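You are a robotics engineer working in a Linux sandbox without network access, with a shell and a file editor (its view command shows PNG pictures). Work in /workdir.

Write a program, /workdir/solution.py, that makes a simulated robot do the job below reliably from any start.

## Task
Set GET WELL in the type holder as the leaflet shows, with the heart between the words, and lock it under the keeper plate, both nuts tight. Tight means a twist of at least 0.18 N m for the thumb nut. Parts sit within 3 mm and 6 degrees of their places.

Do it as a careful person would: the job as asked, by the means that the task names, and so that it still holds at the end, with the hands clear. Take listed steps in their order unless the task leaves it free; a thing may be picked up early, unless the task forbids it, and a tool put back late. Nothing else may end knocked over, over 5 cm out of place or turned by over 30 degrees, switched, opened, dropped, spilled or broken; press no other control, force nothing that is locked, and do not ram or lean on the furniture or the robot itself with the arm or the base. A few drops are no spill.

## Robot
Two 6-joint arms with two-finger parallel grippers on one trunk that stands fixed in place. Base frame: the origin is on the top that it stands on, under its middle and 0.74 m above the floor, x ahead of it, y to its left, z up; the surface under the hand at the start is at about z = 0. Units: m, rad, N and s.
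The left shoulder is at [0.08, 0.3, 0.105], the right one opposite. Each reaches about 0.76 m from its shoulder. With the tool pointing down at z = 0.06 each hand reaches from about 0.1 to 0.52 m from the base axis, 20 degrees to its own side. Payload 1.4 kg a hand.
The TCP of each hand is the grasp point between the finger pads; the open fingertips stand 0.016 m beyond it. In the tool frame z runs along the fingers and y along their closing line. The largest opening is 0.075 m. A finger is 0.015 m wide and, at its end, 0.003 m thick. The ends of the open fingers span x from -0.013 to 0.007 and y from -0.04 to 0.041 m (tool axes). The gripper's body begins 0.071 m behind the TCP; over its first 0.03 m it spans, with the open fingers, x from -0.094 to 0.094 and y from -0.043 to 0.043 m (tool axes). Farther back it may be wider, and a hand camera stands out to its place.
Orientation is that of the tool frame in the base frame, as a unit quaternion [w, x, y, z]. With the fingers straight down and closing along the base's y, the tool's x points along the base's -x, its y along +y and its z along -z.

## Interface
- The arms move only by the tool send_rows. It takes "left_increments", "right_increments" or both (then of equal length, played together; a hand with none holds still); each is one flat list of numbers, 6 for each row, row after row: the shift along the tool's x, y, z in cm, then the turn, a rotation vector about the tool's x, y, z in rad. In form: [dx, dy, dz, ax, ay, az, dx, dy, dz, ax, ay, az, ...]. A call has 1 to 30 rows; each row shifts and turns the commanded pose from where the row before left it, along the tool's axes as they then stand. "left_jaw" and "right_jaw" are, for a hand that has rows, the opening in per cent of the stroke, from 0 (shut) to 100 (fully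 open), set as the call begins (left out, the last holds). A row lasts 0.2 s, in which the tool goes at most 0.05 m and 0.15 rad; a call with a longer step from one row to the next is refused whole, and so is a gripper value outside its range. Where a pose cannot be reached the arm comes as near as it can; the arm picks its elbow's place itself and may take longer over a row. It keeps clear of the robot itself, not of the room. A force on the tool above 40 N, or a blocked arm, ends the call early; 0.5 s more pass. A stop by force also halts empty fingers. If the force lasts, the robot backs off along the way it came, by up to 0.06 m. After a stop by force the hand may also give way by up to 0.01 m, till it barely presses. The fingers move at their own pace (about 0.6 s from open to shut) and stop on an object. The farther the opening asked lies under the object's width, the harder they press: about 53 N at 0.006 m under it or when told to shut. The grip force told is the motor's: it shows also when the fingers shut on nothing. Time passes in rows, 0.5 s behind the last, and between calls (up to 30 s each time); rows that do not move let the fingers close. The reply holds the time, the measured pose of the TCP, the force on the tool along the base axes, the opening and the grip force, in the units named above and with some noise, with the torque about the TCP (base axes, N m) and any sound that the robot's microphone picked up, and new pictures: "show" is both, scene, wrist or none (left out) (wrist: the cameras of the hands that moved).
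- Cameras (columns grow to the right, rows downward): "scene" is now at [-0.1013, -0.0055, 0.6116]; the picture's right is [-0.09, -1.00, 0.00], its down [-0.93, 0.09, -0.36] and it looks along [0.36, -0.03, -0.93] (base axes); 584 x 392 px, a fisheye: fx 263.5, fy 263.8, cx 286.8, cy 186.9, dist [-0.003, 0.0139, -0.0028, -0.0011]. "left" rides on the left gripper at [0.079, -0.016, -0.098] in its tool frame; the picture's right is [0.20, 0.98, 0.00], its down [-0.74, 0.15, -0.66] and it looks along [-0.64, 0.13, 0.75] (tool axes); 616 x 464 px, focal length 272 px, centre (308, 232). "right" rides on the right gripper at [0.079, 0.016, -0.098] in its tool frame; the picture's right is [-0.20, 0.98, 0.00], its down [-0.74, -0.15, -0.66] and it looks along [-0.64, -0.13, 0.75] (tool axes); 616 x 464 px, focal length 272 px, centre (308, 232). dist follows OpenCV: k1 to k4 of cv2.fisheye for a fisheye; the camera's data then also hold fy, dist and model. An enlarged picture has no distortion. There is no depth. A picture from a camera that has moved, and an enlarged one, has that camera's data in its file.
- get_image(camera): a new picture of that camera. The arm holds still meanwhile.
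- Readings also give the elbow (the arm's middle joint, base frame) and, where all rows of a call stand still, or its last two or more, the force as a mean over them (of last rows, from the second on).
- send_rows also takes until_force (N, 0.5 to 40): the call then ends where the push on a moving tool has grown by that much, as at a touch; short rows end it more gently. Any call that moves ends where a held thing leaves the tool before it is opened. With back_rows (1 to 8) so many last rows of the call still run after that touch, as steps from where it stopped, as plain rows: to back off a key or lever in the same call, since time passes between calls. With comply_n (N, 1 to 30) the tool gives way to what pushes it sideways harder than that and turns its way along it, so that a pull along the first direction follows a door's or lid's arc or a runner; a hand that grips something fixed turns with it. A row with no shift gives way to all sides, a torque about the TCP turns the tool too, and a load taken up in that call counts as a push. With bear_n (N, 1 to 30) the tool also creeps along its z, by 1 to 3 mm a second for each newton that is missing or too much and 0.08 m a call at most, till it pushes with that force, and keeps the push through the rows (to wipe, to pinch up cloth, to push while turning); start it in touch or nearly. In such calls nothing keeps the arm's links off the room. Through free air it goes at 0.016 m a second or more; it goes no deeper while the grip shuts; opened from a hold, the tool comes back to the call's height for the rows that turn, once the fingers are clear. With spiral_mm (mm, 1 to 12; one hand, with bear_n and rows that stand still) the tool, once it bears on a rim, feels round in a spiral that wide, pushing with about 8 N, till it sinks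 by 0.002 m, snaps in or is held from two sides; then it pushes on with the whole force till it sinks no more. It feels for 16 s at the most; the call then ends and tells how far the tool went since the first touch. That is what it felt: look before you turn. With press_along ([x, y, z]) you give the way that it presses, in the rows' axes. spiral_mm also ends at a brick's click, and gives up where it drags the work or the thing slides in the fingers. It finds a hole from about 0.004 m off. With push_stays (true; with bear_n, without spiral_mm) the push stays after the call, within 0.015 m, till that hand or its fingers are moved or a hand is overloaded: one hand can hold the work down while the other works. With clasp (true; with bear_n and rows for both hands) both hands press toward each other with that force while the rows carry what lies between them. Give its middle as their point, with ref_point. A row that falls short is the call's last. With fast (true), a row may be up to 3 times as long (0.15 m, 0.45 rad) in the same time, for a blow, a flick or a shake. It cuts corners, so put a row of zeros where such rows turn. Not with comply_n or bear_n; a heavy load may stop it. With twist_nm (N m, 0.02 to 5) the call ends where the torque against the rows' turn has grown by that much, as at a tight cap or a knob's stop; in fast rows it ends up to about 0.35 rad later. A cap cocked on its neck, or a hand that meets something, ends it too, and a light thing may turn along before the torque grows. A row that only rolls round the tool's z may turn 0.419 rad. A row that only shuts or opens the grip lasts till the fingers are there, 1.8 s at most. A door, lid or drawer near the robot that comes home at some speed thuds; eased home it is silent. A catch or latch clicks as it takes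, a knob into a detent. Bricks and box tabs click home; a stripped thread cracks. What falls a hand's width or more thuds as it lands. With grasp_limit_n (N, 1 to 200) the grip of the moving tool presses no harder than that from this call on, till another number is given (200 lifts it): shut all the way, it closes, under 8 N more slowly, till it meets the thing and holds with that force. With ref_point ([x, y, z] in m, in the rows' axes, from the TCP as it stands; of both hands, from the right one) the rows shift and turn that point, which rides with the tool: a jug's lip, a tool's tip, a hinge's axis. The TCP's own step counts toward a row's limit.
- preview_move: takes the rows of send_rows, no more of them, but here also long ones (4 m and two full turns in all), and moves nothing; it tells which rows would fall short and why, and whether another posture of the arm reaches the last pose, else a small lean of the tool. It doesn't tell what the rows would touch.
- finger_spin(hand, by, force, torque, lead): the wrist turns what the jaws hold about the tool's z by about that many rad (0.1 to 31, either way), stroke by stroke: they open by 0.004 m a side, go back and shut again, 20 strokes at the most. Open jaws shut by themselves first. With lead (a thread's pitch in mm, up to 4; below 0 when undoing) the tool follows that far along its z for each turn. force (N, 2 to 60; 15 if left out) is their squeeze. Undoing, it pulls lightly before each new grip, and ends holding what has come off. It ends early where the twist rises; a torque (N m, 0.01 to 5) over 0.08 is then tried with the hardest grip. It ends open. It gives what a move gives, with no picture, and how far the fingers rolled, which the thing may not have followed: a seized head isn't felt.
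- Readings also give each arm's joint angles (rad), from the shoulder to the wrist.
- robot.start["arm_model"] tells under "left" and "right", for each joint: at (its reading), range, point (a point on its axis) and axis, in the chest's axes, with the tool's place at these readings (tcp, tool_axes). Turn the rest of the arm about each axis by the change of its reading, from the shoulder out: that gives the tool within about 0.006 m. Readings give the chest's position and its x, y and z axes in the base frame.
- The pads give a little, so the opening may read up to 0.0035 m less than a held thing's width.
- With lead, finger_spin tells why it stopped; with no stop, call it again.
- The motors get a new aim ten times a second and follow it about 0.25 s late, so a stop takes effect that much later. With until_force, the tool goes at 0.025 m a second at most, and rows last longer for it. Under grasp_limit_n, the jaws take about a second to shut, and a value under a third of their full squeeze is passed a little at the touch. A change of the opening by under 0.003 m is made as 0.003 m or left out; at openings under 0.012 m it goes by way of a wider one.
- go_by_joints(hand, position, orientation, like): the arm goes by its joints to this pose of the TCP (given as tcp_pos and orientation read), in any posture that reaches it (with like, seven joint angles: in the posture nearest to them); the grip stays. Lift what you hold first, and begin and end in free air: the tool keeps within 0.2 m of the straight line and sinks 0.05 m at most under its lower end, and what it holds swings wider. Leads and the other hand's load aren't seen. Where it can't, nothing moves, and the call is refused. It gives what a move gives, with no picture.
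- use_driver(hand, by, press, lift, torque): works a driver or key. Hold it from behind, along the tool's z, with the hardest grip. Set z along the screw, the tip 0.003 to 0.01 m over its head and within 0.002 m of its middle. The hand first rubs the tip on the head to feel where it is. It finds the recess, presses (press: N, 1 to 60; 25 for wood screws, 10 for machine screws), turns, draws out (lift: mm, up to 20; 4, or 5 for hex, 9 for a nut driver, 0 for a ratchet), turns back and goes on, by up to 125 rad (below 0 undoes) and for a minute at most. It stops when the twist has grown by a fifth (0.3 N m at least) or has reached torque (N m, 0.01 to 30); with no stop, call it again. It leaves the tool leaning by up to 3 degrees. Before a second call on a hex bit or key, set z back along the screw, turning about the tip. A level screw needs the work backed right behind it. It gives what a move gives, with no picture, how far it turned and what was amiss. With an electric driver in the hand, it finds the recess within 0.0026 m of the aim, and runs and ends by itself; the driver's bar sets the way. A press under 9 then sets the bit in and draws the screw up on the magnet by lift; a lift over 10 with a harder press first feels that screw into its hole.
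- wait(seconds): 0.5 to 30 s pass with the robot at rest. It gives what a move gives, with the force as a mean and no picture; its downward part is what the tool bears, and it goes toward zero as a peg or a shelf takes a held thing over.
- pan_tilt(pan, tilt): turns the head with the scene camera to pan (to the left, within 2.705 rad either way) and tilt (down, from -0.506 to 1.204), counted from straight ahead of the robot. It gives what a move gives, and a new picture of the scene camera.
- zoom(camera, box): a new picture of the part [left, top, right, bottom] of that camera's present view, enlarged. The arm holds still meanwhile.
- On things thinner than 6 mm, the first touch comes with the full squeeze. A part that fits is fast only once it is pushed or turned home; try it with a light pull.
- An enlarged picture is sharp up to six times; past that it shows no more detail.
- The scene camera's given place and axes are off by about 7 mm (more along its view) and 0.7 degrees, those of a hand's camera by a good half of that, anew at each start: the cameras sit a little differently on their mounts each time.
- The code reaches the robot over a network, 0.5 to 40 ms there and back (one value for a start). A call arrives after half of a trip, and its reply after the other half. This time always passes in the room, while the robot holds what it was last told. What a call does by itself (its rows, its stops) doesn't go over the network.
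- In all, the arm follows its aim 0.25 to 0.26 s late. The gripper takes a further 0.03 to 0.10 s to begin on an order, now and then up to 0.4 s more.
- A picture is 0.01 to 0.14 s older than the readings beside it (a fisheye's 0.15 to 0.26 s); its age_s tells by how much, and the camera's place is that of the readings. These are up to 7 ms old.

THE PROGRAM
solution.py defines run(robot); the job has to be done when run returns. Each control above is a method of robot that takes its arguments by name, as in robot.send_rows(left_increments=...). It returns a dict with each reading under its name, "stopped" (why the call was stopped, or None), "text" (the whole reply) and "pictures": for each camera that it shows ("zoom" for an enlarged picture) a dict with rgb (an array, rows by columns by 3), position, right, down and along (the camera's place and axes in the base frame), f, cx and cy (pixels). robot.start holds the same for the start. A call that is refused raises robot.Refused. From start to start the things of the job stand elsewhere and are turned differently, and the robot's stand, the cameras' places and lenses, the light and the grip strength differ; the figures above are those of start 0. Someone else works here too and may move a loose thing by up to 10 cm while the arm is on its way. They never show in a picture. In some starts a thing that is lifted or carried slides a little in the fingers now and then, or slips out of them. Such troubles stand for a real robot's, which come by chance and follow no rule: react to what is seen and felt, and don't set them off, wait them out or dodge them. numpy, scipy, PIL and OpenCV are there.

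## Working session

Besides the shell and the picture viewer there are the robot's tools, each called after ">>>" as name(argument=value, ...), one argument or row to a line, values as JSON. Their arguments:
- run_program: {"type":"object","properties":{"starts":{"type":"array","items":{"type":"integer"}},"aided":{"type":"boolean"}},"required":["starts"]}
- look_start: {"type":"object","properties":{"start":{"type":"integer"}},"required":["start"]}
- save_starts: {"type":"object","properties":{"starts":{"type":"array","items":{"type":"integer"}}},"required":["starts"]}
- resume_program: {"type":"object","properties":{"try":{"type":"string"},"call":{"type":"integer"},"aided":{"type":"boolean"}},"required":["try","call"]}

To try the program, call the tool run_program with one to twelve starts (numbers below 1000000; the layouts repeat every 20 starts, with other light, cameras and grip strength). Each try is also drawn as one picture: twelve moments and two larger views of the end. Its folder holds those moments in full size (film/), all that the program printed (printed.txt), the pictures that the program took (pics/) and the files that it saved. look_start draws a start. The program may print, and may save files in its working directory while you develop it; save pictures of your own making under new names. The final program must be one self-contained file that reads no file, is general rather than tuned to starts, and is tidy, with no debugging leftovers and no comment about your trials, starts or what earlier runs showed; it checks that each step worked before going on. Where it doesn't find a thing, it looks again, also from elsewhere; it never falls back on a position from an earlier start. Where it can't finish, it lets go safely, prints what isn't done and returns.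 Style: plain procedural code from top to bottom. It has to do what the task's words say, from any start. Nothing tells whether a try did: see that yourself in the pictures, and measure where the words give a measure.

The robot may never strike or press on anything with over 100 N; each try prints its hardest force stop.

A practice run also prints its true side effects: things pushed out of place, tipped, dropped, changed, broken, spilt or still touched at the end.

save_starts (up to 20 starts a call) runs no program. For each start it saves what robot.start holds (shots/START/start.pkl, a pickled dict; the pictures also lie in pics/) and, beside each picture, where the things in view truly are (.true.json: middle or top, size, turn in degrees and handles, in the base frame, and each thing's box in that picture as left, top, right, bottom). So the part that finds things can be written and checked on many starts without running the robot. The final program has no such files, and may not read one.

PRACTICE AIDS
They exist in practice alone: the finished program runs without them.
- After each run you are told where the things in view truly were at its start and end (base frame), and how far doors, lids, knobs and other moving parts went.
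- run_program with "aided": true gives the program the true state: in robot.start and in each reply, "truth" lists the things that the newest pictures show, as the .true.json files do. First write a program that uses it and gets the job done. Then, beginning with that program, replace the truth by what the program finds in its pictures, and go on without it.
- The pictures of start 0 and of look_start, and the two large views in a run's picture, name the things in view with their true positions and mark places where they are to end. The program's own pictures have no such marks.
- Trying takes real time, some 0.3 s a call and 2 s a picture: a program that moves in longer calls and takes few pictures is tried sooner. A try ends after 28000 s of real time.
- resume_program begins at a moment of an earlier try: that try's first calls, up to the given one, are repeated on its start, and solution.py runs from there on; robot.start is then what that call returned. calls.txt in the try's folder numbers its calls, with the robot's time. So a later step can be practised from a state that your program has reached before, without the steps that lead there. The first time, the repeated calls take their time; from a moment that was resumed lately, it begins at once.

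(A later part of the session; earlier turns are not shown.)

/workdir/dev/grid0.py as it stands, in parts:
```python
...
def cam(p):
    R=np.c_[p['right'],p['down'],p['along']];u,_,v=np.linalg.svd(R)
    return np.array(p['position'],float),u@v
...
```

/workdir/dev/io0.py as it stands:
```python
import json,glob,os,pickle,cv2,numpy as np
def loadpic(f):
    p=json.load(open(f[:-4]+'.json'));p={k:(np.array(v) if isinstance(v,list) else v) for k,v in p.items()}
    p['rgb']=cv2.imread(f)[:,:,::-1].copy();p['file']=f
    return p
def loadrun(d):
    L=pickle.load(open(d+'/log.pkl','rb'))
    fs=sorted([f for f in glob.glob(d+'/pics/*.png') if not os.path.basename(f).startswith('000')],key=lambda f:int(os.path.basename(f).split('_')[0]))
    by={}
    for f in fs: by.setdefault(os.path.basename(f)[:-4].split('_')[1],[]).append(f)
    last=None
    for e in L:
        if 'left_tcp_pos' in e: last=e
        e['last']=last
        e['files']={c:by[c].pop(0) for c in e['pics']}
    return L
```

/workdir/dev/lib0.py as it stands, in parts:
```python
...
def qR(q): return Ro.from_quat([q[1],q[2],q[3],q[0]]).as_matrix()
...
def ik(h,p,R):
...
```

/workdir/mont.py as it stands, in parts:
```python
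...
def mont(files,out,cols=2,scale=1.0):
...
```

View /workdir/start0/pics/000_scene.png

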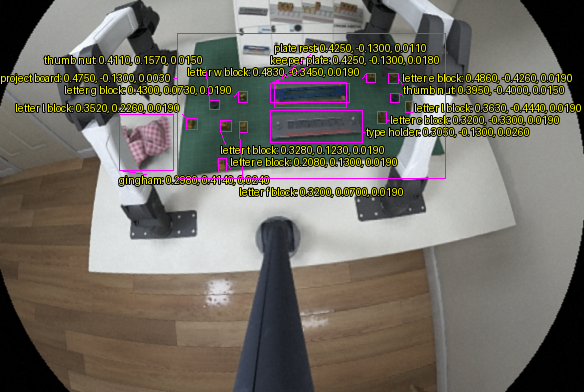

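```bash
cd /workdir; cat mont.py tab.py; python mont.py /tmp/m.png 2 1 runs/007_start4/pics/016_zoom.png runs/007_start4/pics/018_zoom.png runs/007_start4/pics/020_zoom.png runs/007_start4/pics/023_zoom.png; python mont.py /tmp/m2.png 2 1 runs/007_start4/pics/004_left.png runs/007_start4/pics/006_scene.png runs/007_start4/pics/008_left.png runs/007_start4/pics/010_scene.png; python tab.py | head -80
```

```text
import sys,cv2,numpy as np
def mont(files,out,cols=2,scale=1.0):
    ims=[cv2.imread(f) if isinstance(f,str) else f for f in files]
    h=max(i.shape[0] for i in ims);w=max(i.shape[1] for i in ims)
    rows=(len(ims)+cols-1)//cols
    M=np.zeros((rows*h,cols*w,3),np.uint8)
    for k,i in enumerate(ims):
        if i.ndim==2: i=cv2.cvtColor(i,cv2.COLOR_GRAY2BGR)
        M[k//cols*h:k//cols*h+i.shape[0],k%cols*w:k%cols*w+i.shape[1]]=i
    if scale!=1: M=cv2.resize(M,None,fx=scale,fy=scale,interpolation=cv2.INTER_AREA if scale<1 else cv2.INTER_CUBIC)
    cv2.imwrite(out,M)
if __name__=='__main__':
    mont(sys.argv[4:],sys.argv[1],int(sys.argv[2]),float(sys.argv[3]))
import json,pickle
for s in range(20):
    th={}
    for c in ['scene','left','right']:
        for t in json.load(open(f'shots/{s}/pics/000_{c}.true.json'))['things']:
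            th[(t['name'],tuple(t['centre']))]=t
    d=pickle.load(open(f'shots/{s}/start.pkl','rb'))
    print('---',s,d['head pan, tilt'],d['left_tcp_pos'],d['right_tcp_pos'],d['pictures']['scene']['position'])
    print('; '.join(f"{t['name'].replace('letter ','').replace(' block','')} {t['centre'][0]:.3f},{t['centre'][1]:.3f},{t.get('yaw')}"+(f" T{t['tilt']}" if t.get('tilt') else '') for k,t in sorted(th.items())))
--- 0 [-0.093, 1.201] [0.3979, 0.2948, 0.1167] [0.3978, -0.2942, 0.1245] [-0.1013 -0.0055  0.6116]
gingham 0.298,0.414,None; keeper plate 0.425,-0.130,-90.0; c 0.320,-0.330,-83.0; e 0.208,0.130,97.0; e 0.486,-0.426,27.0; f 0.320,0.070,-90.0; g 0.430,0.073,112.0; l 0.352,0.226,-111.0; l 0.363,-0.444,90.0; t 0.328,0.123,165.0; w 0.483,-0.345,-10.0; plate rest 0.425,-0.130,-90.0; project board 0.475,-0.130,-90.0; thumb nut 0.395,-0.400,-90.0; thumb nut 0.411,0.157,-37.0; type holder 0.305,-0.130,-90.0
--- 1 [-0.286, 0.911] [0.3982, 0.2938, 0.1171] [0.3979, -0.2942, 0.125] [-0.0832 -0.0227  0.6314]
gingham 0.298,0.414,None; keeper plate 0.418,-0.145,-94.0; c 0.301,-0.338,-87.0; e 0.383,-0.474,2.0; e 0.449,0.114,170.0; f 0.326,0.061,-94.0; g 0.279,0.192,57.0; l 0.206,0.164,105.0; l 0.443,-0.408,130.0; t 0.356,0.190,147.0; w 0.484,-0.154,26.0; plate rest 0.418,-0.145,-94.0; project board 0.468,-0.148,-94.0; thumb nut 0.372,-0.413,-94.0; thumb nut 0.405,0.126,-94.0; type holder 0.299,-0.138,-94.0
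--- 2 [-0.197, 1.18] [0.3979, 0.2941, 0.1171] [0.3978, -0.2941, 0.1245] [-0.1007 -0.0118  0.6127]
gingham 0.298,0.464,None; heart 0.302,-0.433,-85.0; keeper plate 0.425,-0.080,-90.0; c 0.320,-0.280,-83.0; e 0.162,-0.291,30.0; e 0.214,0.174,-61.0; f 0.320,0.120,-90.0; g 0.163,0.115,-104.0; l 0.275,-0.373,-105.0; l 0.381,0.261,166.0; t 0.285,0.286,159.0; w 0.521,0.003,20.0; plate rest 0.425,-0.080,-90.0; thumb nut 0.395,-0.350,-90.0; thumb nut 0.395,0.190,-90.0; type holder 0.310,-0.066,-84.0
--- 3 [0.052, 1.201] [0.3977, 0.2942, 0.1114] [0.3984, -0.2951, 0.1249] [-0.1012  0.0031  0.6116]
gingham 0.298,0.414,None; keeper plate 0.425,-0.130,-90.0; c 0.320,-0.330,-83.0; e 0.162,-0.464,-8.0; e 0.363,0.093,-1.0; f 0.320,0.070,-90.0; g 0.457,0.071,-130.0; l 0.242,0.057,-67.0; l 0.471,-0.393,176.0; t 0.423,0.211,-117.0; w 0.473,-0.320,-117.0; plate rest 0.425,-0.130,-90.0; project board 0.475,-0.130,-90.0; thumb nut 0.395,-0.400,-90.0; thumb nut 0.395,0.140,-90.0; type holder 0.305,-0.130,-90.0
--- 4 [0.0, 1.023] [0.3976, 0.2938, 0.1204] [0.3968, -0.2944, 0.1261] [-0.0875 -0.      0.6232]
gingham 0.298,0.414,None; keeper plate 0.425,-0.130,-90.0; leaflet 0.656,-0.130,-90.0; c 0.320,-0.330,-83.0; e 0.469,-0.409,58.0; e 0.474,0.190,-179.0; f 0.320,0.070,-90.0; g 0.369,0.229,49.0; l 0.502,0.084,16.0; t 0.411,0.083,51.0; w 0.412,-0.286,-171.0; plate rest 0.425,-0.130,-90.0; project board 0.475,-0.130,-90.0; thumb nut 0.395,0.140,-90.0; thumb nut 0.399,-0.389,39.0; type holder 0.305,-0.130,-90.0
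--- 5 [-0.04, 0.819] [0.3976, 0.294, 0.1243] [0.3979, -0.2948, 0.1245] [-0.0747 -0.0034  0.6393]
gingham 0.298,0.314,None; heart 0.454,-0.537,-58.0; keeper plate 0.425,-0.230,-90.0; c 0.320,-0.430,-83.0; e 0.226,-0.513,111.0; e 0.323,-0.064,58.0; g 0.240,0.096,101.0; l 0.252,-0.032,118.0; l 0.354,-0.571,159.0; t 0.452,0.106,155.0; w 0.413,-0.374,73.0; plate rest 0.425,-0.230,-90.0; project board 0.475,-0.230,-90.0; thumb nut 0.395,-0.500,-90.0; thumb nut 0.395,0.040,-90.0; type holder 0.305,-0.230,-90.0
--- 6 [-0.035, 1.143] [0.3951, 0.2945, 0.1182] [0.3983, -0.2941, 0.1247] [-0.0966 -0.0022  0.615 ]
gingham 0.298,0.314,None; keeper plate 0.425,-0.230,-90.0; leaflet 0.656,-0.230,-90.0; c 0.320,-0.430,-83.0; e 0.311,0.028,-165.0; f 0.320,-0.030,-90.0; g 0.124,0.055,87.0; l 0.269,-0.568,56.0; l 0.367,0.113,-138.0; t 0.201,0.103,128.0; w 0.486,-0.212,83.0; plate rest 0.425,-0.230,-90.0; project board 0.475,-0.230,-90.0; thumb nut 0.395,-0.500,-90.0; thumb nut 0.395,0.040,-90.0; type holder 0.294,-0.201,103.0
--- 7 [-0.344, 1.049] [0.3972, 0.2938, 0.1092] [0.3981, -0.2941, 0.1249] [-0.0936 -0.0237  0.6213]
gingham 0.298,0.414,None; heart 0.467,-0.420,-83.0; keeper plate 0.422,-0.136,-91.0; c 0.314,-0.335,-84.0; e 0.224,0.079,58.0; e 0.351,-0.498,-171.0; f 0.320,0.065,-91.0; g 0.196,0.183,-62.0; l 0.317,0.214,150.0; t 0.251,0.181,-80.0; w 0.502,-0.348,-86.0; plate rest 0.422,-0.136,-91.0; project board 0.472,-0.137,-91.0; thumb nut 0.376,0.151,41.0; thumb nut 0.380,-0.390,-47.0; type holder 0.302,-0.135,-91.0
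--- 8 [-0.696, 1.201] [0.397, 0.2937, 0.1174] [0.3974, -0.2937, 0.1247] [-0.1148 -0.0377  0.6115]
gingham 0.298,0.414,None; keeper plate 0.425,-0.130,-90.0; leaflet 0.656,-0.130,-90.0; c 0.320,-0.330,-83.0; e 0.168,0.142,-30.0 T90; e 0.358,-0.463,-79.0; f 0.320,0.070,-90.0; g 0.194,0.214,112.0; l 0.324,0.023,-86.0; t 0.143,0.051,-54.0; w 0.500,-0.338,-147.0; plate rest 0.425,-0.130,-90.0; project board 0.475,-0.130,-90.0; thumb nut 0.395,-0.400,-90.0; thumb nut 0.395,0.140,-90.0; type holder 0.309,-0.176,-97.0
--- 9 [0.257, 0.846] [0.3977, 0.2939, 0.117] [0.3978, -0.2944, 0.1247] [-0.079   0.0213  0.637 ]
gingham 0.298,0.514,None; heart 0.192,-0.298,-71.0; keeper plate 0.408,-0.037,-90.0; c 0.303,-0.237,-83.0; e 0.195,0.241,-35.0; e 0.248,-0.341,-53.0; f 0.304,0.163,-90.0; g 0.481,0.188,9.0; l 0.284,-0.395,168.0; l 0.395,0.288,-37.0; t 0.240,0.308,-27.0; w 0.498,-0.102,81.0; plate rest 0.408,-0.037,-90.0; thumb nut 0.379,0.233,-90.0; thumb nut 0.390,-0.316,-114.0; type holder 0.299,-0.056,93.0
--- 10 [-0.51, 0.82] [0.3966, 0.2942, 0.118] [0.398, -0.2944, 0.125] [-0.0856 -0.0415  0.6392]
gingham 0.248,0.414,None; keeper plate 0.373,-0.141,-89.0; leaflet 0.604,-0.136,-89.0; c 0.273,-0.343,-82.0; e 0.283,-0.428,-84.0; e 0.413,0.184,46.0; g 0.166,0.108,-9.0; l 0.312,0.187,-64.0; l 0.343,-0.469,159.0; t 0.124,0.146,-71.0 T31; w 0.469,-0.130,120.0; plate rest 0.373,-0.141,-89.0; project board 0.423,-0.140,-89.0; thumb nut 0.337,0.128,-89.0; thumb nut 0.349,-0.411,-89.0; type holder 0.236,-0.177,-82.0
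--- 11 [-0.34, 1.201] [0.3972, 0.2941, 0.1168] [0.3974, -0.2947, 0.1245] [-0.1045 -0.0197  0.6115]
gingham 0.298,0.314,None; heart 0.110,-0.420,145.0; keeper plate 0.425,-0.230,-90.0; leaflet 0.656,-0.230,-90.0; c 0.320,-0.430,-83.0; e 0.365,0.002,-76.0; g 0.288,0.096,-166.0; l 0.107,-0.041,117.0; l 0.173,-0.458,49.0; t 0.324,-0.066,-141.0; w 0.462,-0.412,41.0; plate rest 0.425,-0.230,-90.0; project board 0.475,-0.230,-90.0; thumb nut 0.395,-0.500,-90.0; thumb nut 0.395,0.040,-90.0; type holder 0.305,-0.230,-90.0
--- 12 [-0.688, 0.984] [0.3965, 0.2936, 0.1176] [0.398, -0.2946, 0.1252] [-0.1019 -0.0476  0.626 ]
gingham 0.248,0.264,None; heart 0.241,-0.581,86.0; keeper plate 0.375,-0.280,-90.0; leaflet 0.606,-0.280,-90.0; e 0.032,-0.471,-178.0; e 0.401,0.060,135.0; f 0.270,-0.080,-90.0; g 0.307,0.088,-165.0; l 0.127,-0.069,88.0 T16; l 0.292,-0.579,-23.0; t 0.188,0.004,-31.0; w 0.428,-0.491,-10.0; plate rest 0.375,-0.280,-90.0; project board 0.425,-0.280,-90.0; thumb nut 0.333,-0.018,163.0; type holder 0.255,-0.280,-90.0
--- 13 [-0.557, 1.201] [0.3973, 0.2936, 0.118] [0.3977, -0.2947, 0.1255] [-0.11   -0.0311  0.6115]
gingham 0.298,0.464,None; heart 0.228,-0.353,128.0; keeper plate 0.425,-0.080,-90.0; c 0.320,-0.280,-83.0; e 0.399,0.249,-18.0; f 0.320,0.120,-90.0; g 0.199,0.191,29.0; l 0.165,-0.279,-122.0; l 0.315,0.248,160.0; t 0.212,0.144,-96.0; w 0.466,-0.234,-89.0; plate rest 0.425,-0.080,-90.0; project board 0.475,-0.080,-90.0; thumb nut 0.395,-0.350,-90.0; thumb nut 0.395,0.190,-90.0; type holder 0.305,-0.080,-90.0
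--- 14 [-0.086, 1.161] [0.3974, 0.2948, 0.1164] [0.3975, -0.2943, 0.1246] [-0.0982 -0.0053  0.6139]
gingham 0.298,0.414,None; heart 0.185,-0.486,-116.0; keeper plate 0.404,-0.139,-90.0; c 0.300,-0.340,-83.0; e 0.389,0.085,171.0; e 0.425,-0.475,-83.0; g 0.269,0.167,-84.0; l 0.236,0.083,170.0; l 0.345,-0.479,114.0; t 0.224,0.226,174.0; w 0.426,-0.285,176.0; plate rest 0.404,-0.139,-90.0; project board 0.454,-0.139,-90.0; thumb nut 0.367,-0.391,-100.0; thumb nut 0.372,0.131,-90.0; type holder 0.284,-0.140,-90.0
--- 15 [-0.168, 1.201] [0.3975, 0.2942, 0.1172] [0.3975, -0.2958, 0.1252] [-0.102  -0.0098  0.6115]
gingham 0.298,0.414,None; heart 0.365,-0.468,139.0; keeper plate 0.407,-0.132,-90.0; c 0.300,-0.331,-83.0; e 0.191,0.163,-159.0; e 0.195,-0.335,65.0; g 0.186,0.070,78.0; l 0.413,-0.461,-34.0; l 0.438,0.079,-95.0; t 0.188,0.212,-27.0; w 0.500,-0.228,57.0; plate rest 0.407,-0.132,-90.0; project board 0.457,-0.132,-90.0; thumb nut 0.379,0.138,-90.0; thumb nut 0.394,-0.409,-69.0; type holder 0.287,-0.131,-90.0
--- 16 [-0.096, 0.972] [0.3969, 0.2935, 0.118] [0.3984, -0.2946, 0.1246] [-0.0844 -0.0073  0.6269]
gingham 0.298,0.414,None; heart 0.423,-0.475,-175.0; keeper plate 0.425,-0.130,-90.0; c 0.320,-0.330,-83.0; e 0.348,0.237,-101.0; f 0.320,0.070,-90.0; g 0.471,0.102,-175.0; l 0.152,0.052,-91.0; l 0.351,-0.486,129.0; t 0.178,0.176,-55.0 T15; w 0.364,-0.308,80.0; plate rest 0.425,-0.130,-90.0; project board 0.475,-0.130,-90.0; thumb nut 0.382,0.131,-122.0; thumb nut 0.395,-0.400,-90.0; type holder 0.288,-0.150,76.0
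--- 17 [0.134, 0.71] [0.3948, 0.2941, 0.1185] [0.3971, -0.2942, 0.1253] [-0.0701  0.0121  0.6489]
gingham 0.298,0.414,None; heart 0.212,-0.386,-19.0; keeper plate 0.425,-0.130,-90.0; c 0.320,-0.330,-83.0; e 0.141,-0.321,174.0; e 0.450,0.090,-61.0; g 0.248,0.057,63.0; l 0.125,0.084,105.0; l 0.278,-0.382,-15.0; t 0.124,0.147,-57.0; w 0.451,-0.345,-148.0; plate rest 0.425,-0.130,-90.0; project board 0.475,-0.130,-90.0; thumb nut 0.377,0.135,167.0; thumb nut 0.395,-0.400,-90.0; type holder 0.305,-0.130,-90.0
--- 18 [-0.443, 0.642] [0.3978, 0.2939, 0.1174] [0.3979, -0.2946, 0.1249] [-0.0754 -0.0401  0.6552]
gingham 0.298,0.514,None; heart 0.183,-0.256,51.0 T26; keeper plate 0.423,-0.045,-90.0; c 0.319,-0.246,-83.0; e 0.231,0.246,131.0; f 0.317,0.154,-90.0; g 0.294,0.247,145.0; l 0.408,-0.364,143.0; l 0.434,0.197,-30.0; t 0.247,0.198,164.0; w 0.466,-0.263,52.0; plate rest 0.423,-0.045,-90.0; project board 0.473,-0.045,-90.0; thumb nut 0.392,0.225,-90.0; thumb nut 0.394,-0.315,-90.0; type holder 0.303,-0.046,-90.0
--- 19 [-0.353, 1.063] [0.3976, 0.2939, 0.1181] [0.3979, -0.295, 0.126] [-0.0946 -0.0241  0.6204]
gingham 0.298,0.414,None; keeper plate 0.425,-0.130,-90.0; c 0.320,-0.330,-83.0; e 0.422,-0.471,-93.0; e 0.451,0.219,26.0; f 0.320,0.070,-90.0; g 0.293,0.176,-169.0; l 0.298,-0.411,27.0; l 0.386,0.207,-174.0; t 0.495,0.093,111.0; w 0.456,-0.319,7.0; plate rest 0.425,-0.130,-90.0; project board 0.475,-0.130,-90.0; thumb nut 0.395,-0.400,-90.0; thumb nut 0.395,0.140,-90.0; type holder 0.305,-0.130,-90.0
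```

View /tmp/m.png

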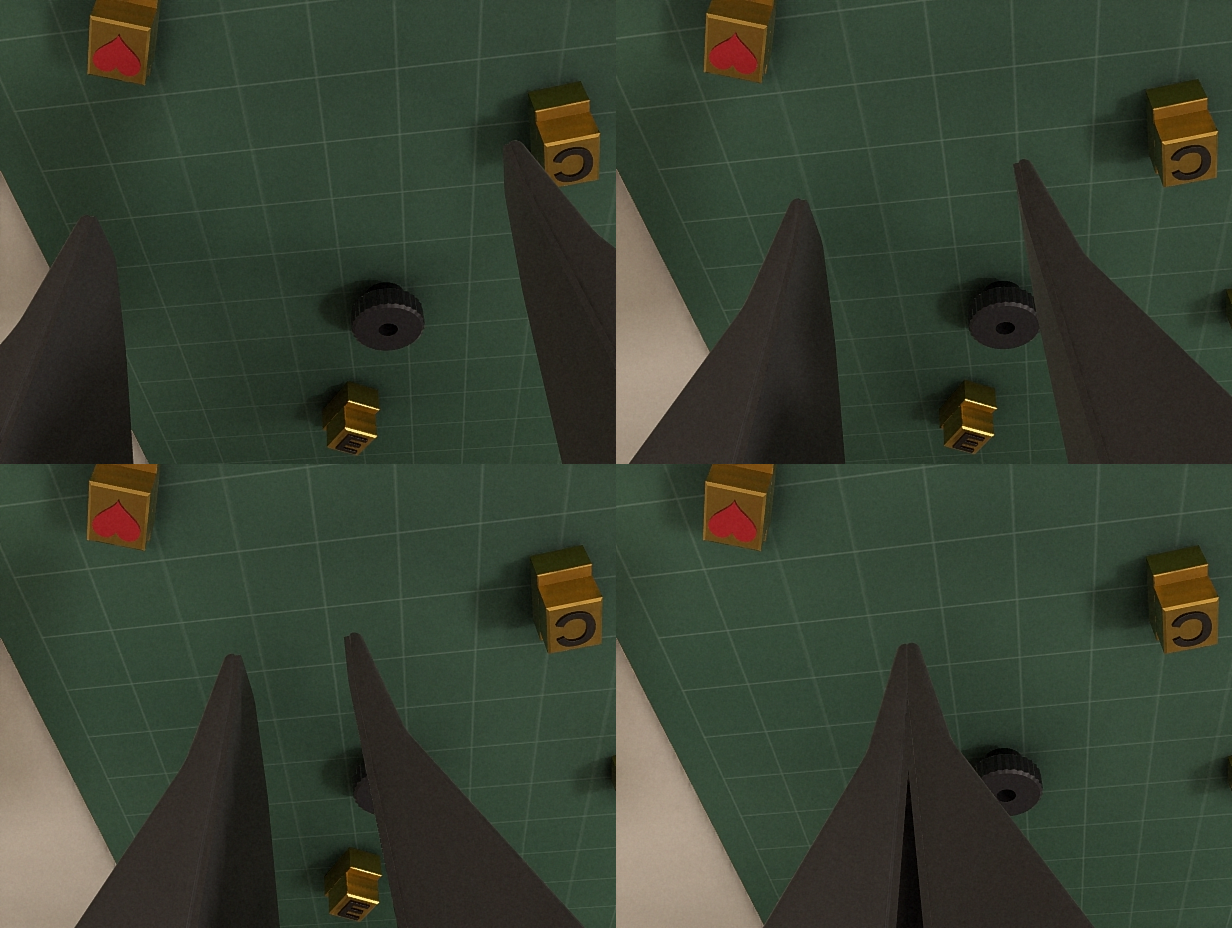

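View /tmp/m2.png

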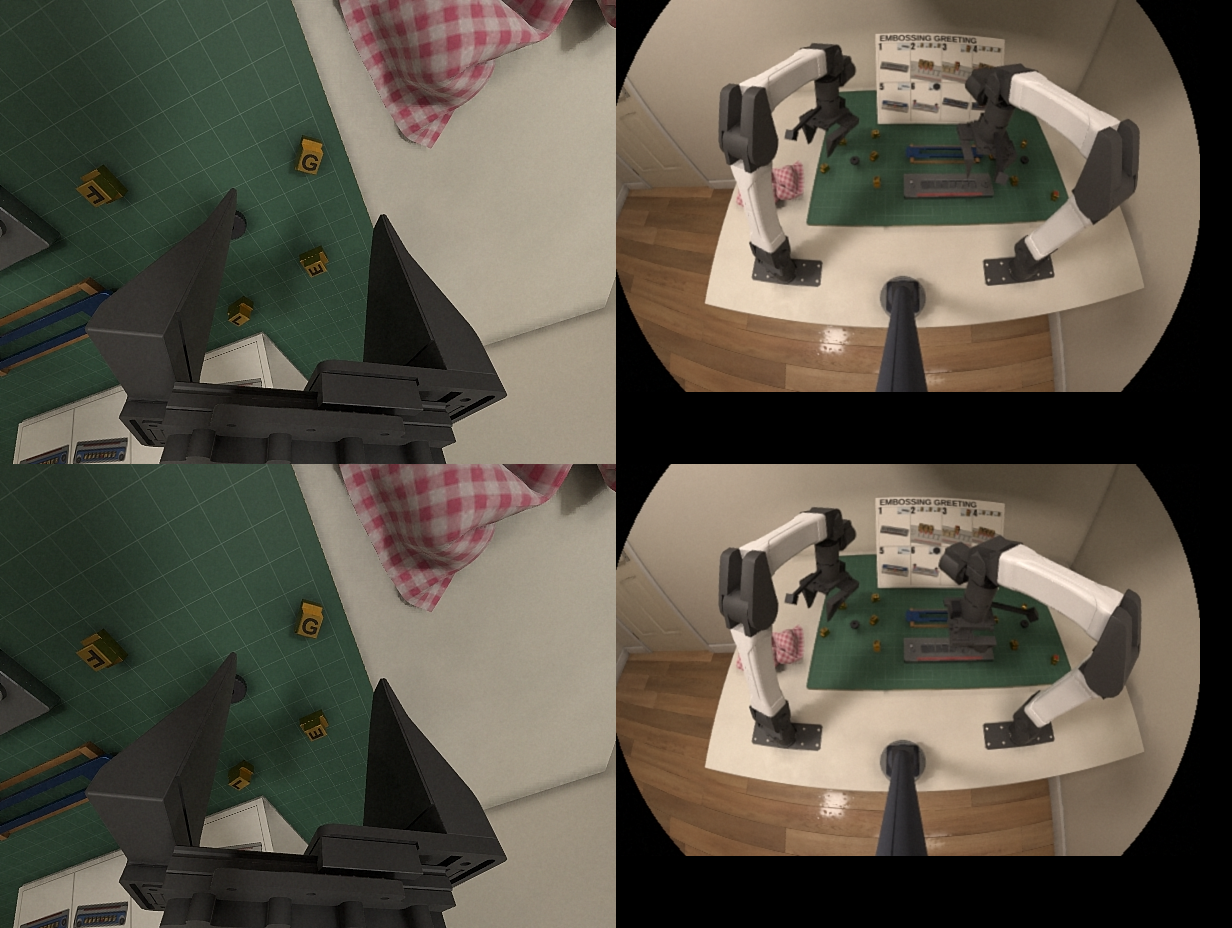

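```bash
cd /workdir/dev; cat > a10.py <<'E'
from lib0 import *
from io0 import *
L=loadrun('../runs/007_start4');h='right'
q0=None
for e in L:
    if e['tag'] in('fr','ramp','rest'):
        c=ik(h,*e['cmd'][h]);m=ik(h,np.array(e[h+'_tcp_pos']),qR(e[h+'_orientation']))
        if q0 is None:q0=m
        print(e['tag'][:4],e['time'],'c-m',((c-m)*1e3).round(1),'m',((m-q0)*1e3).round(1),e[h+'_force'])
print(L[-1]['text'])
E
python a10.py
```

```text
fr 30.2 c-m [  3.4  14.2  14.3 -11.   -9.1  12.2] m [0. 0. 0. 0. 0. 0.] [0.5, 0.1, 0.5]
ramp 30.9 c-m [ 1.9 19.6  9.3 -6.4 -6.4 14.2] m [ 3.9  0.1 11.4  0.5  1.2  3.2] [-0.1, -1.5, 0.6]
ramp 31.6 c-m [ 3.7 18.6 11.3 -5.3 -4.1 10.7] m [ 4.1  3.1 11.5  1.5  1.   8.7] [-0.3, -0.1, 0.7]
ramp 32.4 c-m [ 5.5 20.8 12.7 -2.9 -2.1  8.7] m [ 4.3  3.  12.1  1.1  1.  12.8] [0.6, -0.5, 0.1]
ramp 33.1 c-m [ 6.8 19.1 12.  -0.6  0.3  7.1] m [ 4.9  6.7 14.8  0.7  0.6 16.4] [0.2, 0.6, 0.7]
ramp 33.8 c-m [ 8.2 13.8 15.8 -1.1  2.8  9.7] m [ 5.6 13.9 12.9  3.2  0.  15.7] [-1.2, -0.5, 0.7]
ramp 34.6 c-m [ 5.6 17.9  5.4  3.1  3.4  7.7] m [10.2 11.8 25.3  1.1  1.5 19.7] [-0.4, 0.5, 0.7]
ramp 35.3 c-m [ 7.1 16.9  8.2  3.4  5.6 10.2] m [10.7 14.9 24.6  2.8  1.2 19.2] [0.0, 0.1, -0.6]
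ramp 36.1 c-m [ 7.3 10.3 11.5  2.6  6.4  8.3] m [12.5 23.5 23.3  5.6  2.5 23.2] [-0.1, -0.4, 0.6]
ramp 36.8 c-m [ 7.5 14.1  8.7  7.4  8.4  6.4] m [14.2 21.6 28.   2.7  2.5 27. ] [0.6, -0.5, 0.4]
ramp 37.5 c-m [ 8.1 13.2  9.7  7.4 10.7 11.2] m [15.7 24.5 29.   4.8  2.2 24.2] [-0.6, 0.0, 0.4]
ramp 38.3 c-m [ 8.3 13.7 12.4  7.9  6.9 10.6] m [17.5 26.1 28.3  6.3  8.  26.8] [-0.7, -0.9, 1.6]
ramp 39.0 c-m [ 8.9 16.7 11.8  9.3  7.  12.6] m [18.9 25.1 30.9  6.9  9.9 26.9] [1.1, -0.6, -0.3]
rest 40.1 c-m [ 8.4 17.2 10.8  9.8  7.  13. ] m [19.3 24.6 31.9  6.3  9.9 26.4] [-0.2, -0.6, -0.3]
rest 41.2 c-m [ 8.1 17.6 10.  10.3  7.  12. ] m [19.7 24.2 32.8  5.8  9.9 27.5] [0.1, 0.0, 0.4]
rest 42.3 c-m [ 8.1 18.   9.  10.8  7.  11.9] m [19.7 23.8 33.7  5.3  9.9 27.5] [-0.2, 0.5, 0.2]
ramp 43.0 c-m [ 0.1 -6.9 -4.5 -3.8 -4.1 -2. ] m [17.2 25.1 31.8  3.9 10.  24.3] [0.7, 0.5, 0.6]
ramp 43.7 c-m [ -1.7 -10.1  -4.2  -6.9  -6.1  -4.2] m [17.  26.2 29.5  5.  10.  24.5] [-0.1, -0.5, 0.6]
ramp 44.5 c-m [ -2.9 -12.8  -5.5  -8.8  -6.2  -5.6] m [16.2 27.  28.8  4.9  8.1 23.9] [-0.2, 0.0, -1.5]
ramp 45.2 c-m [ -2.8 -13.9  -8.5  -8.8 -10.2  -8.3] m [14.1 26.  29.9  2.9 10.1 24.6] [-0.1, 0.1, -0.5]
ramp 45.9 c-m [ -5.4 -14.3 -12.1  -6.7 -10.5  -9.6] m [14.6 24.4 31.5 -1.2  8.4 23.9] [0.0, 0.6, -0.6]
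ramp 46.6 c-m [ -6.  -17.3 -12.   -9.8 -12.5 -10.1] m [13.3 25.5 29.4 -0.1  8.4 22.4] [0.6, 0.8, -0.8]
ramp 47.3 c-m [ -7.9 -18.2 -14.9  -9.9 -12.7 -12.2] m [13.2 24.3 30.3 -2.   6.5 22.5] [0.1, 0.5, -0.2]
ramp 48.0 c-m [ -6.1 -20.  -16.5 -10.5 -14.8 -12.4] m [ 9.4 24.1 29.8 -3.3  6.7 20.7] [-0.3, 0.2, -0.6]
ramp 48.7 c-m [ -6.  -22.7 -16.9 -11.4 -16.9 -10.7] m [ 7.3 24.8 28.3 -4.5  6.8 17.1] [-0.8, -0.3, -1.1]
ramp 49.4 c-m [ -8.8 -18.1 -20.1 -10.4 -13.5 -11.9] m [ 8.  18.3 29.4 -7.5  1.4 16.2] [0.1, 0.6, -0.5]
ramp 50.1 c-m [ -9.7 -21.3 -20.1  -8.9 -11.8  -9.2] m [  7.   19.4  27.5 -11.   -2.3  11.5] [-1.4, -0.3, -1.0]
ramp 50.9 c-m [ -9.7 -23.2 -16.6  -8.5 -14.3 -10.4] m [  4.9  19.4  22.  -13.4  -1.8  10.7] [-0.8, 0.3, -0.9]
rest 52.0 c-m [ -8.6 -23.9 -14.9  -9.5 -14.3 -11.5] m [  3.9  20.1  20.3 -12.4  -1.8  11.8] [-0.9, 0.2, -0.7]
rest 53.1 c-m [ -9.2 -22.4 -16.4  -7.4 -12.5  -9.4] m [  4.5  18.5  21.8 -14.5  -3.7   9.7] [-0.6, -0.6, -0.3]
rest 54.2 c-m [ -9.3 -23.2 -14.2  -8.8 -12.5  -9.4] m [  4.6  19.4  19.5 -13.1  -3.7   9.7] [-0.2, -0.3, -1.2]
ramp 54.9 c-m [-2.2  4.6  6.7  1.9  4.2  2.7] m [ 9.2 20.4 19.2 -9.8 -3.9 12.1] [-0.8, -0.7, -0.3]
ramp 55.6 c-m [-1.6  6.8  8.1  4.4  6.2  4.7] m [ 10.6  20.2  19.9 -10.2  -3.9  12.1] [0.2, -0.3, 0.8]
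ramp 56.3 c-m [ 1.5 11.   7.4  8.6  6.1  5.6] m [  9.5  18.   22.5 -12.5  -1.8  13.2] [-0.2, 0.1, 1.0]
ramp 57.1 c-m [ 2.4 13.3  9.  10.7  8.1  8.7] m [ 10.6  17.6  22.9 -12.6  -1.8  12.2] [0.3, 0.7, -0.5]
ramp 57.8 c-m [ 4.3 10.9 13.6  6.5  8.6  9.3] m [10.7 22.  20.4 -6.3 -0.3 13.5] [-0.1, -0.9, 1.0]
ramp 58.5 c-m [ 6.3 13.3 14.2  7.3  8.8 11.3] m [10.7 21.6 21.7 -5.1  1.6 13.6] [0.2, -0.2, -0.2]
ramp 59.2 c-m [ 4.4 15.9 13.3  7.7 11.  14.4] m [14.6 21.1 24.6 -3.5  1.4 12.5] [0.4, 0.7, 1.3]
ramp 59.9 c-m [ 1.1 18.   7.2 11.6 11.3 16. ] m [19.9 21.  32.7 -5.4  3.1 12.9] [0.1, 0.0, 0.0]
ramp 60.6 c-m [ 2.9 18.  10.1 10.5 11.6 15.3] m [20.1 23.  31.8 -2.4  4.8 15.6] [0.9, -0.4, 0.3]
ramp 61.3 c-m [ 4.5 12.1 12.3  6.   8.4 17.4] m [20.5 30.9 31.6  4.1  9.9 15.4] [-0.1, -0.1, 0.6]
ramp 62.0 c-m [ 4.4 13.2 13.1  6.1 10.7 15.9] m [22.6 31.8 32.8  6.1  9.7 19. ] [0.0, -0.9, 0.8]
ramp 62.8 c-m [ 4.6 14.2 15.1  6.9 12.8 15.4] m [24.4 32.7 32.8  7.2  9.5 21.5] [0.3, 0.4, 0.5]
rest 63.9 c-m [ 4.2 15.2 13.5  7.6 12.8 15.8] m [24.8 31.8 34.4  6.5  9.6 21.1] [0.4, -0.3, 0.1]
rest 65.0 c-m [ 5.  15.3 13.2  7.7 10.8 14.9] m [23.9 31.6 34.8  6.5 11.5 22. ] [0.3, 0.2, 0.5]
rest 66.1 c-m [ 4.8 15.5 12.5  8.1 10.8 15.1] m [24.2 31.5 35.4  6.  11.5 21.8] [0.1, -0.9, 0.1]
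time: 66.1
left_tcp_pos: [0.1736, 0.363, 0.0503]
left_orientation: [0.087, -0.582, 0.796, -0.142]
left_force: [0.2, 0.7, 0.0]
left_mean force: [0.25, 0.24, 0.19]
left_ft_torque: [0.01, -0.01, 0.01]
left_finger_gap: 0.0751
left_gripper_force: 0.0
left_joint angles: [-1.023, -0.482, 0.0, 2.529, 1.038, 1.241, 0.25]
left_elbow: [0.0069, 0.2131, 0.339]
right_tcp_pos: [0.2915, -0.1297, 0.0658]
right_orientation: [0.027, 0.717, -0.696, -0.012]
right_force: [0.1, -0.9, 0.1]
right_mean force: [0.39, -0.28, 0.72]
right_ft_torque: [-0.02, 0.0, 0.03]
right_finger_gap: 0.0
right_gripper_force: 39.1
right_joint angles: [0.738, 0.237, 0.0, 1.801, 1.159, 1.552, -0.862]
right_elbow: [0.121, -0.2448, 0.3619]
right joints allow a turn about the tool's z of: [3.142, -1.047]
chest position: [-0.0001, 0.0001, 0.1048]
chest axes: [[1.0, 0.0, 0.0], [0.0, 1.0, 0.0], [0.0, 0.0, 1.0]]
head pan, tilt: [0.0, 1.002]
```

```bash
cd /workdir
cd dev; cat a9.py | head -60; cat a7.py; cat > a11.py <<'E'
from lib0 import *
from io0 import *
import sys
for d in ('004_start0','005_start0','006_start8','006_start10','006_start5','006_start18'):
    L=loadrun('../runs/'+d)
    print(d,' '.join(f"{os.path.basename(f)[:5]}:{e['tag'][:10]}" for e in L for c,f in e['files'].items()))
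E
python a11.py
```

```text
from lib0 import *
from io0 import *
from grid0 import *
from edge0 import *
import edge0,sys;sys.path.append('..')
from mont import mont
L=loadrun('../runs/005_start0')
def brass(rgb):
    f=cv2.GaussianBlur(rgb.astype(np.float32),(0,0),1.0)+2
    return f[...,2]<0.62*f[...,1]
V=[]
for e0,e in zip(L,L[1:]):
    if 'zoom' in e['files']:
        h='right' if 'right' in e0['files'] else 'left'
        p=loadpic(e0['files'][h]);pos,R=cam(p);g=fit_grid(p,pos,R,0);z=loadpic(e['files']['zoom'])
        z['R']=g['R'];z['pos']=g['c']+[0,0,MAT]
        tp=np.array(e0[h+'_tcp_pos'])
        th=min([t for t in e0['truth'] if t['name']==e['tag']],key=lambda t:np.linalg.norm(np.array(t['centre'])-tp))
        m=brass(z['rgb']) if 'letter' in e['tag'] else (z['rgb'][...,1].astype(int)-z['rgb'][...,0]<6)
        n,lab,st,ce=cv2.connectedComponentsWithStats(m.astype('u1'));k=1+np.argmax(st[1:,4]*(np.abs(ce[1:,0]-308)<150))
        r=z['R']@rays(z,ce[k:k+1])[0];X=z['pos']+r*(0.0185-z['pos'][2])/r[2]
        sh=np.round((np.array(th['centre'][:2])+0.005-X[:2])/PITCH)*PITCH;z['pos'][:2]+=sh
        V.append(dict(p=z,name=e['tag'],R=z['R'].T@Rz(np.radians(th['yaw'])),t=z['R'].T@(np.r_[X[:2]+sh,0.006]-z['pos'])*1000,truth=th,hand=h))
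def block(a):
    R=edge0.rect;b=a['b']
    out=[R(0,0,a['hx']-b,a['hy']-b,a['H'],(0,1),cut=1.5,nx=10,ny=12),R(0,0,a['hx'],a['hy'],a['H']-b,(.7,.7),cut=1.5,nx=10,ny=12),
         R(0,0,a['fx'],a['fy'],a['fh']-b,(.7,.7),cut=1.5,nx=10,ny=12),R(0,0,a['fx'],a['fy'],a['b0'],(1,0),cut=1.5,nx=10,ny=12)]
    for sx in (-1,1):
        out.append(seg((-6,sx*a['hy'],a['fh']),(6,sx*a['hy'],a['fh']),(0,sx,0),n=8))
        for sy in (-1,1):
            out+=[seg((sx*(a['fx']-a['c']),sy*(a['fy']-a['c']),1),(sx*(a['fx']-a['c']),sy*(a['fy']-a['c']),9.5),(sx,0,0),(0,sy,0),n=6),seg((sx*(a['hx']-a['c']),sy*(a['hy']-a['c']),12),(sx*(a['hx']-a['c']),sy*(a['hy']-a['c']),23.5),(sx,0,0),(0,sy,0),n=8)]
    return np.vstack(out)
bx=lambda a:[((-7.5,-12.5,0),(7.5,12.5,a['fh']-.6)),((-7.5,-a['hy']+.5,0),(7.5,a['hy']-.5,24.4))]
if __name__=='__main__':
    par=dict(hx=8,hy=9,H=25,b=.5,fx=8,fy=13,fh=11,b0=0.3,c=0.1)
    views=[v for v in V if 'letter' in v['name']]
    bundle(views,block,par,list(par),bx,sigs=(8,6,4,3,3,2),prior=1e7)
    bundle(views,block,par,['fy'],bx,sigs=(2.9,2.9,2.5,2,2,1.5,1.5,1,1,1,0.8,0.8,.6,.6),prior=1e6)
    for v in views: print(v['name'],(v['p']['pos']*1000+v['p']['R']@v['t']-[5,5,0]).round(1),v['truth']['centre'],np.degrees(Ro.from_matrix(v['p']['R']@v['R']).as_rotvec()).round(1),v['truth']['yaw'])
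    M=block(par);mont([draw(v['p'],M,v['R'],v['t'],v['ok'],2)[130:830,300:900] for v in (views[2],views[3],views[8],views[10],views[11],views[12])],'/tmp/a.png',3)
    pickle.dump(V,open('V.pkl','wb'))
from a6 import *
from edge0 import *
import edge0
def holder(a):
    R=edge0.rect
    out=[R(0,0,a['L']-a['b'],a['W']-a['b'],0,(0,1),cut=6,nx=120,ny=36),R(0,0,a['L'],a['W'],-a['bz'],(.7,.7),cut=6,nx=120,ny=36),R(0,a['sy'],a['sl'],a['sw'],0,(0,1),nx=100,ny=5)]
    for k in range(8):
        x=(k-3.5)*a['pitch']
        out+=[R(x,0,a['px'],a['py'],0,(0,1),nx=10,ny=16,cut=1),R(x,0,a['ix'],a['iy'],-a['iz'],(-1,0),nx=10,ny=16,cut=2),R(x,0,a['ix'],a['iy'],-a['fz'],(-1,-0.15),nx=8,ny=12,cut=4)]
    for s in (-1,1):
        x=s*a['stud']
        out+=[circ(x,0,a['br']-a['bb'],a['bh'],(.8,-.3)),circ(x,0,a['br'],a['bh']-a['bb'],(.7,.7)),circ(x,0,a['br'],0,(1,-.2)),circ(x,0,a['sr'],a['bh'],(1,-.1),n=20),circ(x,0,a['tr'],a['th'],(0,1),n=20)]
    return np.vstack(out)
par=dict(L=125,W=37,b=1,bz=1,sy=-32.45,sl=90,sw=2,pitch=19.6,px=9.05,py=14.05,ix=8.2,iy=13.2,iz=0.9,fz=7,stud=104,br=12,bb=.5,bh=4,sr=3,tr=1.9,th=22)
views=[]
for p in (A[0],A[1],B[0],B[1],C[0],C[1],posed('005','007',[0.012,0.004])[1]):
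    Ro_=Rz(-np.pi/2);views.append(dict(p=p,R=p['R'].T@Ro_,t=p['R'].T@(np.array([310,-125,23.3])-p['pos']*1000)))
bundle(views,holder,par,list(par),sigs=(3,2,2,1.5,1.5),prior=1e8)
bundle(views,holder,par,['L','W'],sigs=(1.5,1.5,1,1,1,1,0.8,0.8,0.6,0.6),prior=1e6)
for v in views: print((v['p']['pos']*1000+v['p']['R']@v['t']).round(2),np.degrees(Ro.from_matrix(v['p']['R']@v['R']).as_rotvec()).round(2))
M=holder(par);mont([draw(v['p'],M,v['R'],v['t'],v['ok'],2)[:900,200:1100] for v in (views[3],views[6])],'/tmp/a.png',2)
004_start0 002_s:a 002_r:a 003_s:b 003_r:b 005_s:c 005_r:c 006_z: 007_z: 042_r:shut 043_z: 044_r:j 045_z: 046_r:stud 048_z: 049_r:stud 050_z: 051_r:plate 053_z: 054_r:nut 055_z: 056_r:C 057_z: 058_s:C 058_r:C 059_z:
005_start0 001_s:pt 002_s:park 003_r:letter l b 004_z:letter l b 005_r:letter l b 007_z:letter l b 008_r:letter e b 009_z:letter e b 010_r:letter e b 012_z:letter e b 013_r:thumb nut 014_z:thumb nut 015_r:thumb nut 017_z:thumb nut 018_r:letter w b 019_z:letter w b 020_r:letter w b 022_z:letter w b 023_r:letter c b 024_z:letter c b 025_r:letter c b 027_z:letter c b 028_r:rand 029_r:rand 031_r:rand 032_r:rand 034_r:rand 035_r:rand 037_r:rand 038_r:rand 040_r:rand 043_r:rand 044_r:rand 046_r:rand 047_r:rand 048_r:rand 051_r:side 053_r:side 054_r:side 055_r:side 058_r:dither 061_r:dither 064_r:dither 065_s:park 066_l:letter f b 067_z:letter f b 068_l:letter f b 070_z:letter f b 071_l:letter g b 072_z:letter g b 073_l:letter g b 074_z:letter g b 075_l:letter t b 077_z:letter t b 078_l:letter t b 079_z:letter t b 080_l:letter e b 081_z:letter e b 082_l:letter e b 084_z:letter e b 085_l:thumb nut 086_z:thumb nut 087_l:thumb nut 088_z:thumb nut 089_l:letter l b 091_z:letter l b 092_l:letter l b 093_z:letter l b 094_l:rand 095_l:rand 097_l:rand 098_l:rand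 099_l:rand 101_l:rand 102_l:rand 103_l:rand 104_l:rand 106_l:rand 107_l:rand 108_l:rand 109_l:rand 111_l:rand 113_l:side 114_l:side 116_l:side 117_l:side 119_l:dither 122_l:dither 124_l:dither 125_s:park
006_start8 001_s:pt 003_s:park 004_z:survey 005_z:survey 008_s:park 009_z:survey 010_z:survey 011_z:survey 012_z:survey 013_r:heart bloc 014_z:heart bloc 015_r:heart bloc 017_z:heart bloc 018_r:letter l b 020_z:letter l b 023_r:letter l b 024_z:letter l b 025_r:type holde 027_z:type holde 028_r:type holde 029_z:type holde 030_r:keeper pla 032_z:keeper pla 033_r:keeper pla 034_z:keeper pla 037_l:letter l b 039_z:letter l b 040_l:letter t b 041_z:letter t b 042_l:letter t b 044_z:letter t b 045_l:thumb nut 046_z:thumb nut 047_l:letter e b 049_z:letter e b 050_l:letter e b 052_z:letter e b
006_start10 001_s:pt 003_s:park 004_z:survey 005_z:survey 008_s:park 009_z:survey 010_z:survey 011_z:survey 012_z:survey 013_r:letter l b 014_z:letter l b 015_r:letter c b 017_z:letter c b 018_r:type holde 019_z:type holde 020_r:type holde 022_z:type holde 023_r:keeper pla 024_z:keeper pla 025_r:keeper pla 027_z:keeper pla 029_l:letter f b 031_z:letter f b 032_l:letter t b 034_z:letter t b 037_l:letter t b 038_z:letter t b
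006_start5 001_s:pt 003_s:park 004_z:survey 005_z:survey 008_s:park 009_z:survey 010_z:survey 011_z:survey 012_z:survey 013_r:letter l b 014_z:letter l b 015_r:heart bloc 017_z:heart bloc 018_r:heart bloc 019_z:heart bloc 020_r:thumb nut 022_z:thumb nut 023_r:letter e b 024_z:letter e b 025_r:type holde 027_z:type holde 028_r:type holde 029_z:type holde 030_r:keeper pla 032_z:keeper pla 033_r:keeper pla 034_z:keeper pla 037_l:thumb nut 039_z:thumb nut
006_start18 001_s:pt 003_s:park 004_z:survey 005_z:survey 008_s:park 009_z:survey 010_z:survey 011_z:survey 012_z:survey 013_r:letter l b 015_z:letter l b 016_r:letter w b 017_z:letter w b 018_r:heart bloc 020_z:heart bloc 022_r:heart bloc 023_z:heart bloc 024_r:type holde 025_z:type holde 026_r:type holde 027_z:type holde 028_r:keeper pla 029_z:keeper pla 031_l:letter f b 033_z:letter f b 034_l:thumb nut 035_z:thumb nut
```

```bash
cd /workdir; python - <<'E'
from mont import mont
import cv2
def c(f,s=1.5):
    i=cv2.imread('runs/'+f);return i
fs=['005_start0/pics/004','005_start0/pics/019','005_start0/pics/072','006_start8/pics/017','006_start8/pics/049','006_start10/pics/034','006_start18/pics/020','005_start0/pics/014','006_start5/pics/022']
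mont([cv2.imread('runs/'+f+'_zoom.png')[20:440,90:530] for f in fs],'/tmp/m.png',3,1)
E
```

```text
(no output)
```

View /tmp/m.png

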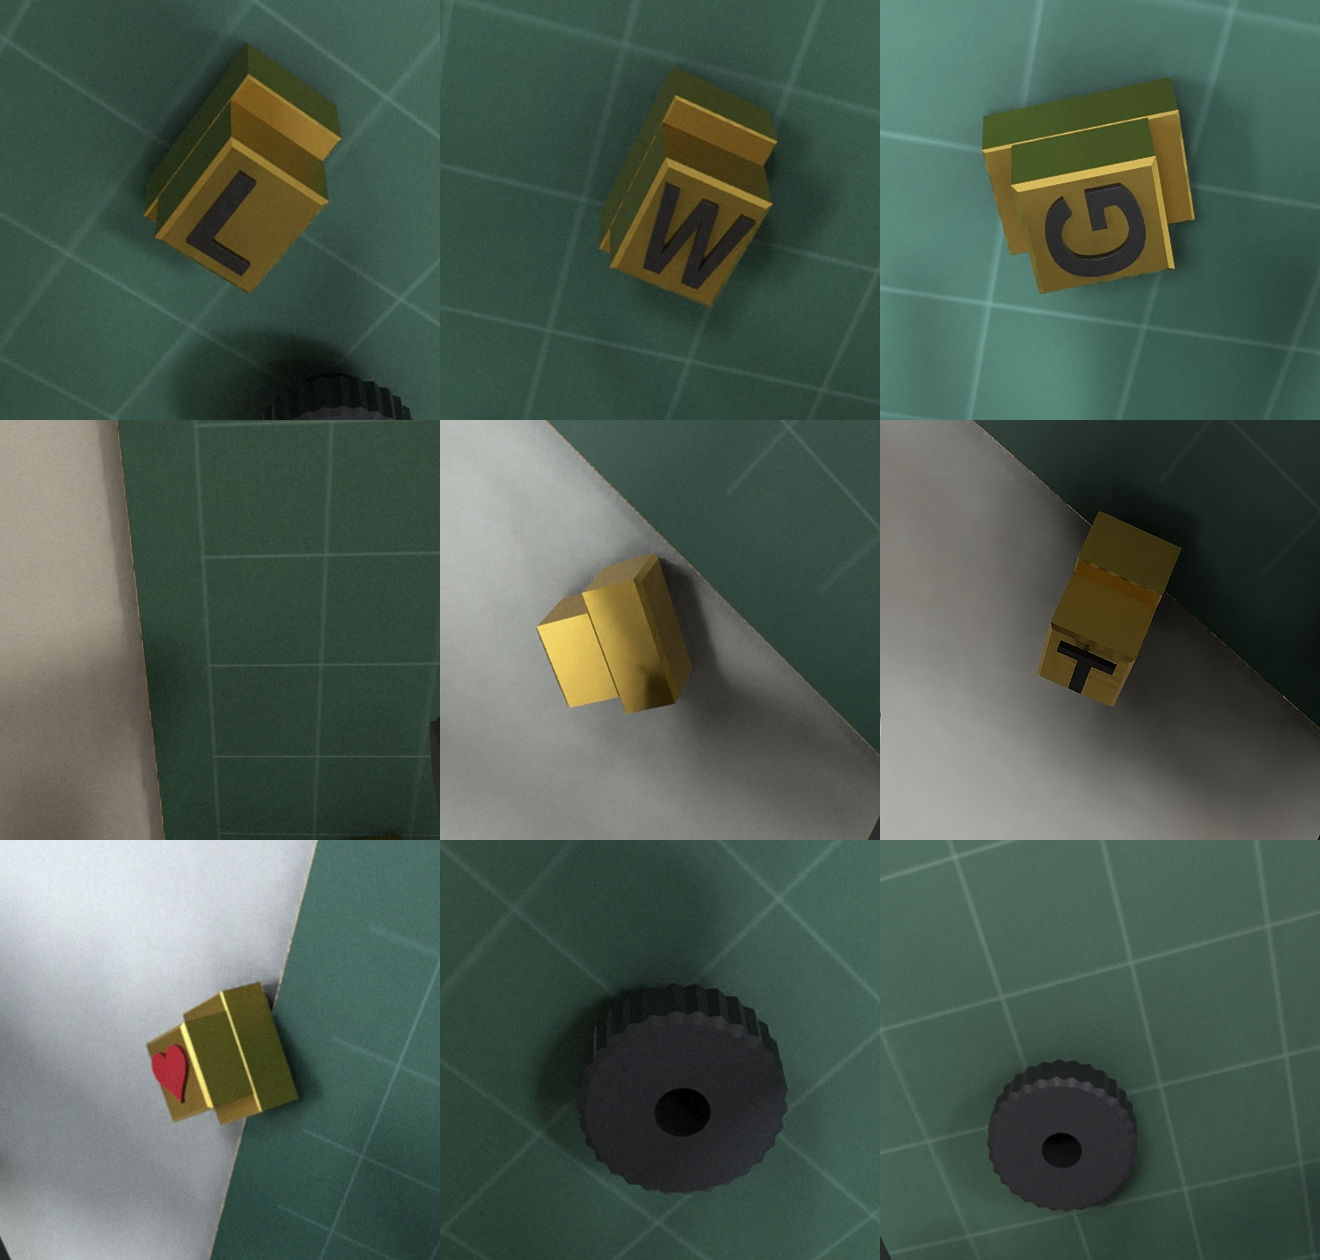

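```bash
cd /workdir/dev; cat > a12.py <<'E'
from lib0 import *
from io0 import *
from grid0 import *
import sys;sys.path.append('..')
from mont import mont
L=loadrun('../runs/007_start4');h='right'
ims=[]
for e in L:
    if e['tag']=='fingers':
        p=loadpic(e['files']['zoom']);l=e['last'];pos,R=cam(p);tp,tR=np.array(l[h+'_tcp_pos']),qR(l[h+'_orientation'])
        mp=tR.T@(pos-tp)*1000;mR=tR.T@R;gap=l[h+'_finger_gap']*1000;print(mp,Ro.from_matrix(mR).as_rotvec(),gap,p['f'],p['cx'],p['cy'])
        if gap>10:
          for s in (-1,1):
            X,Z=np.meshgrid(np.arange(-30,30,0.1),np.arange(-40,25,0.1));P=np.stack([X,X*0+s*gap/2,Z],-1)
            c=(P-mp)@mR;u=c[...,0]/c[...,2]*p['f']+p['cx']-.5;v=c[...,1]/c[...,2]*p['f']+p['cy']-.5
            im=cv2.remap(cv2.GaussianBlur(p['rgb'][...,::-1],(0,0),0.8),u.astype('f4'),v.astype('f4'),cv2.INTER_CUBIC);im=np.clip((im.astype(float)-15)*3.5,0,255).astype('u1')
            im[::100,::3]=255;im[::3,::100]=255
            if s<0 or gap>70: ims.append(im)
mont(ims,'/tmp/m.png',2,0.9)
E
python a12.py
```

```text
[ 78.7183  16.3481 -96.7861] [-0.513  -0.6356  1.6898] 75.1 760.9 288.4 258.6
[ 78.8554  16.3015 -96.7782] [-0.5141 -0.6344  1.689 ] 38.0 760.9 288.4 258.6
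[ 78.7779  16.0295 -96.9269] [-0.5129 -0.6352  1.6896] 19.099999999999998 760.9 288.4 258.6
[ 78.7779  16.0295 -96.9269] [-0.5134 -0.6349  1.6895] 0.0 760.9 288.4 258.6
```

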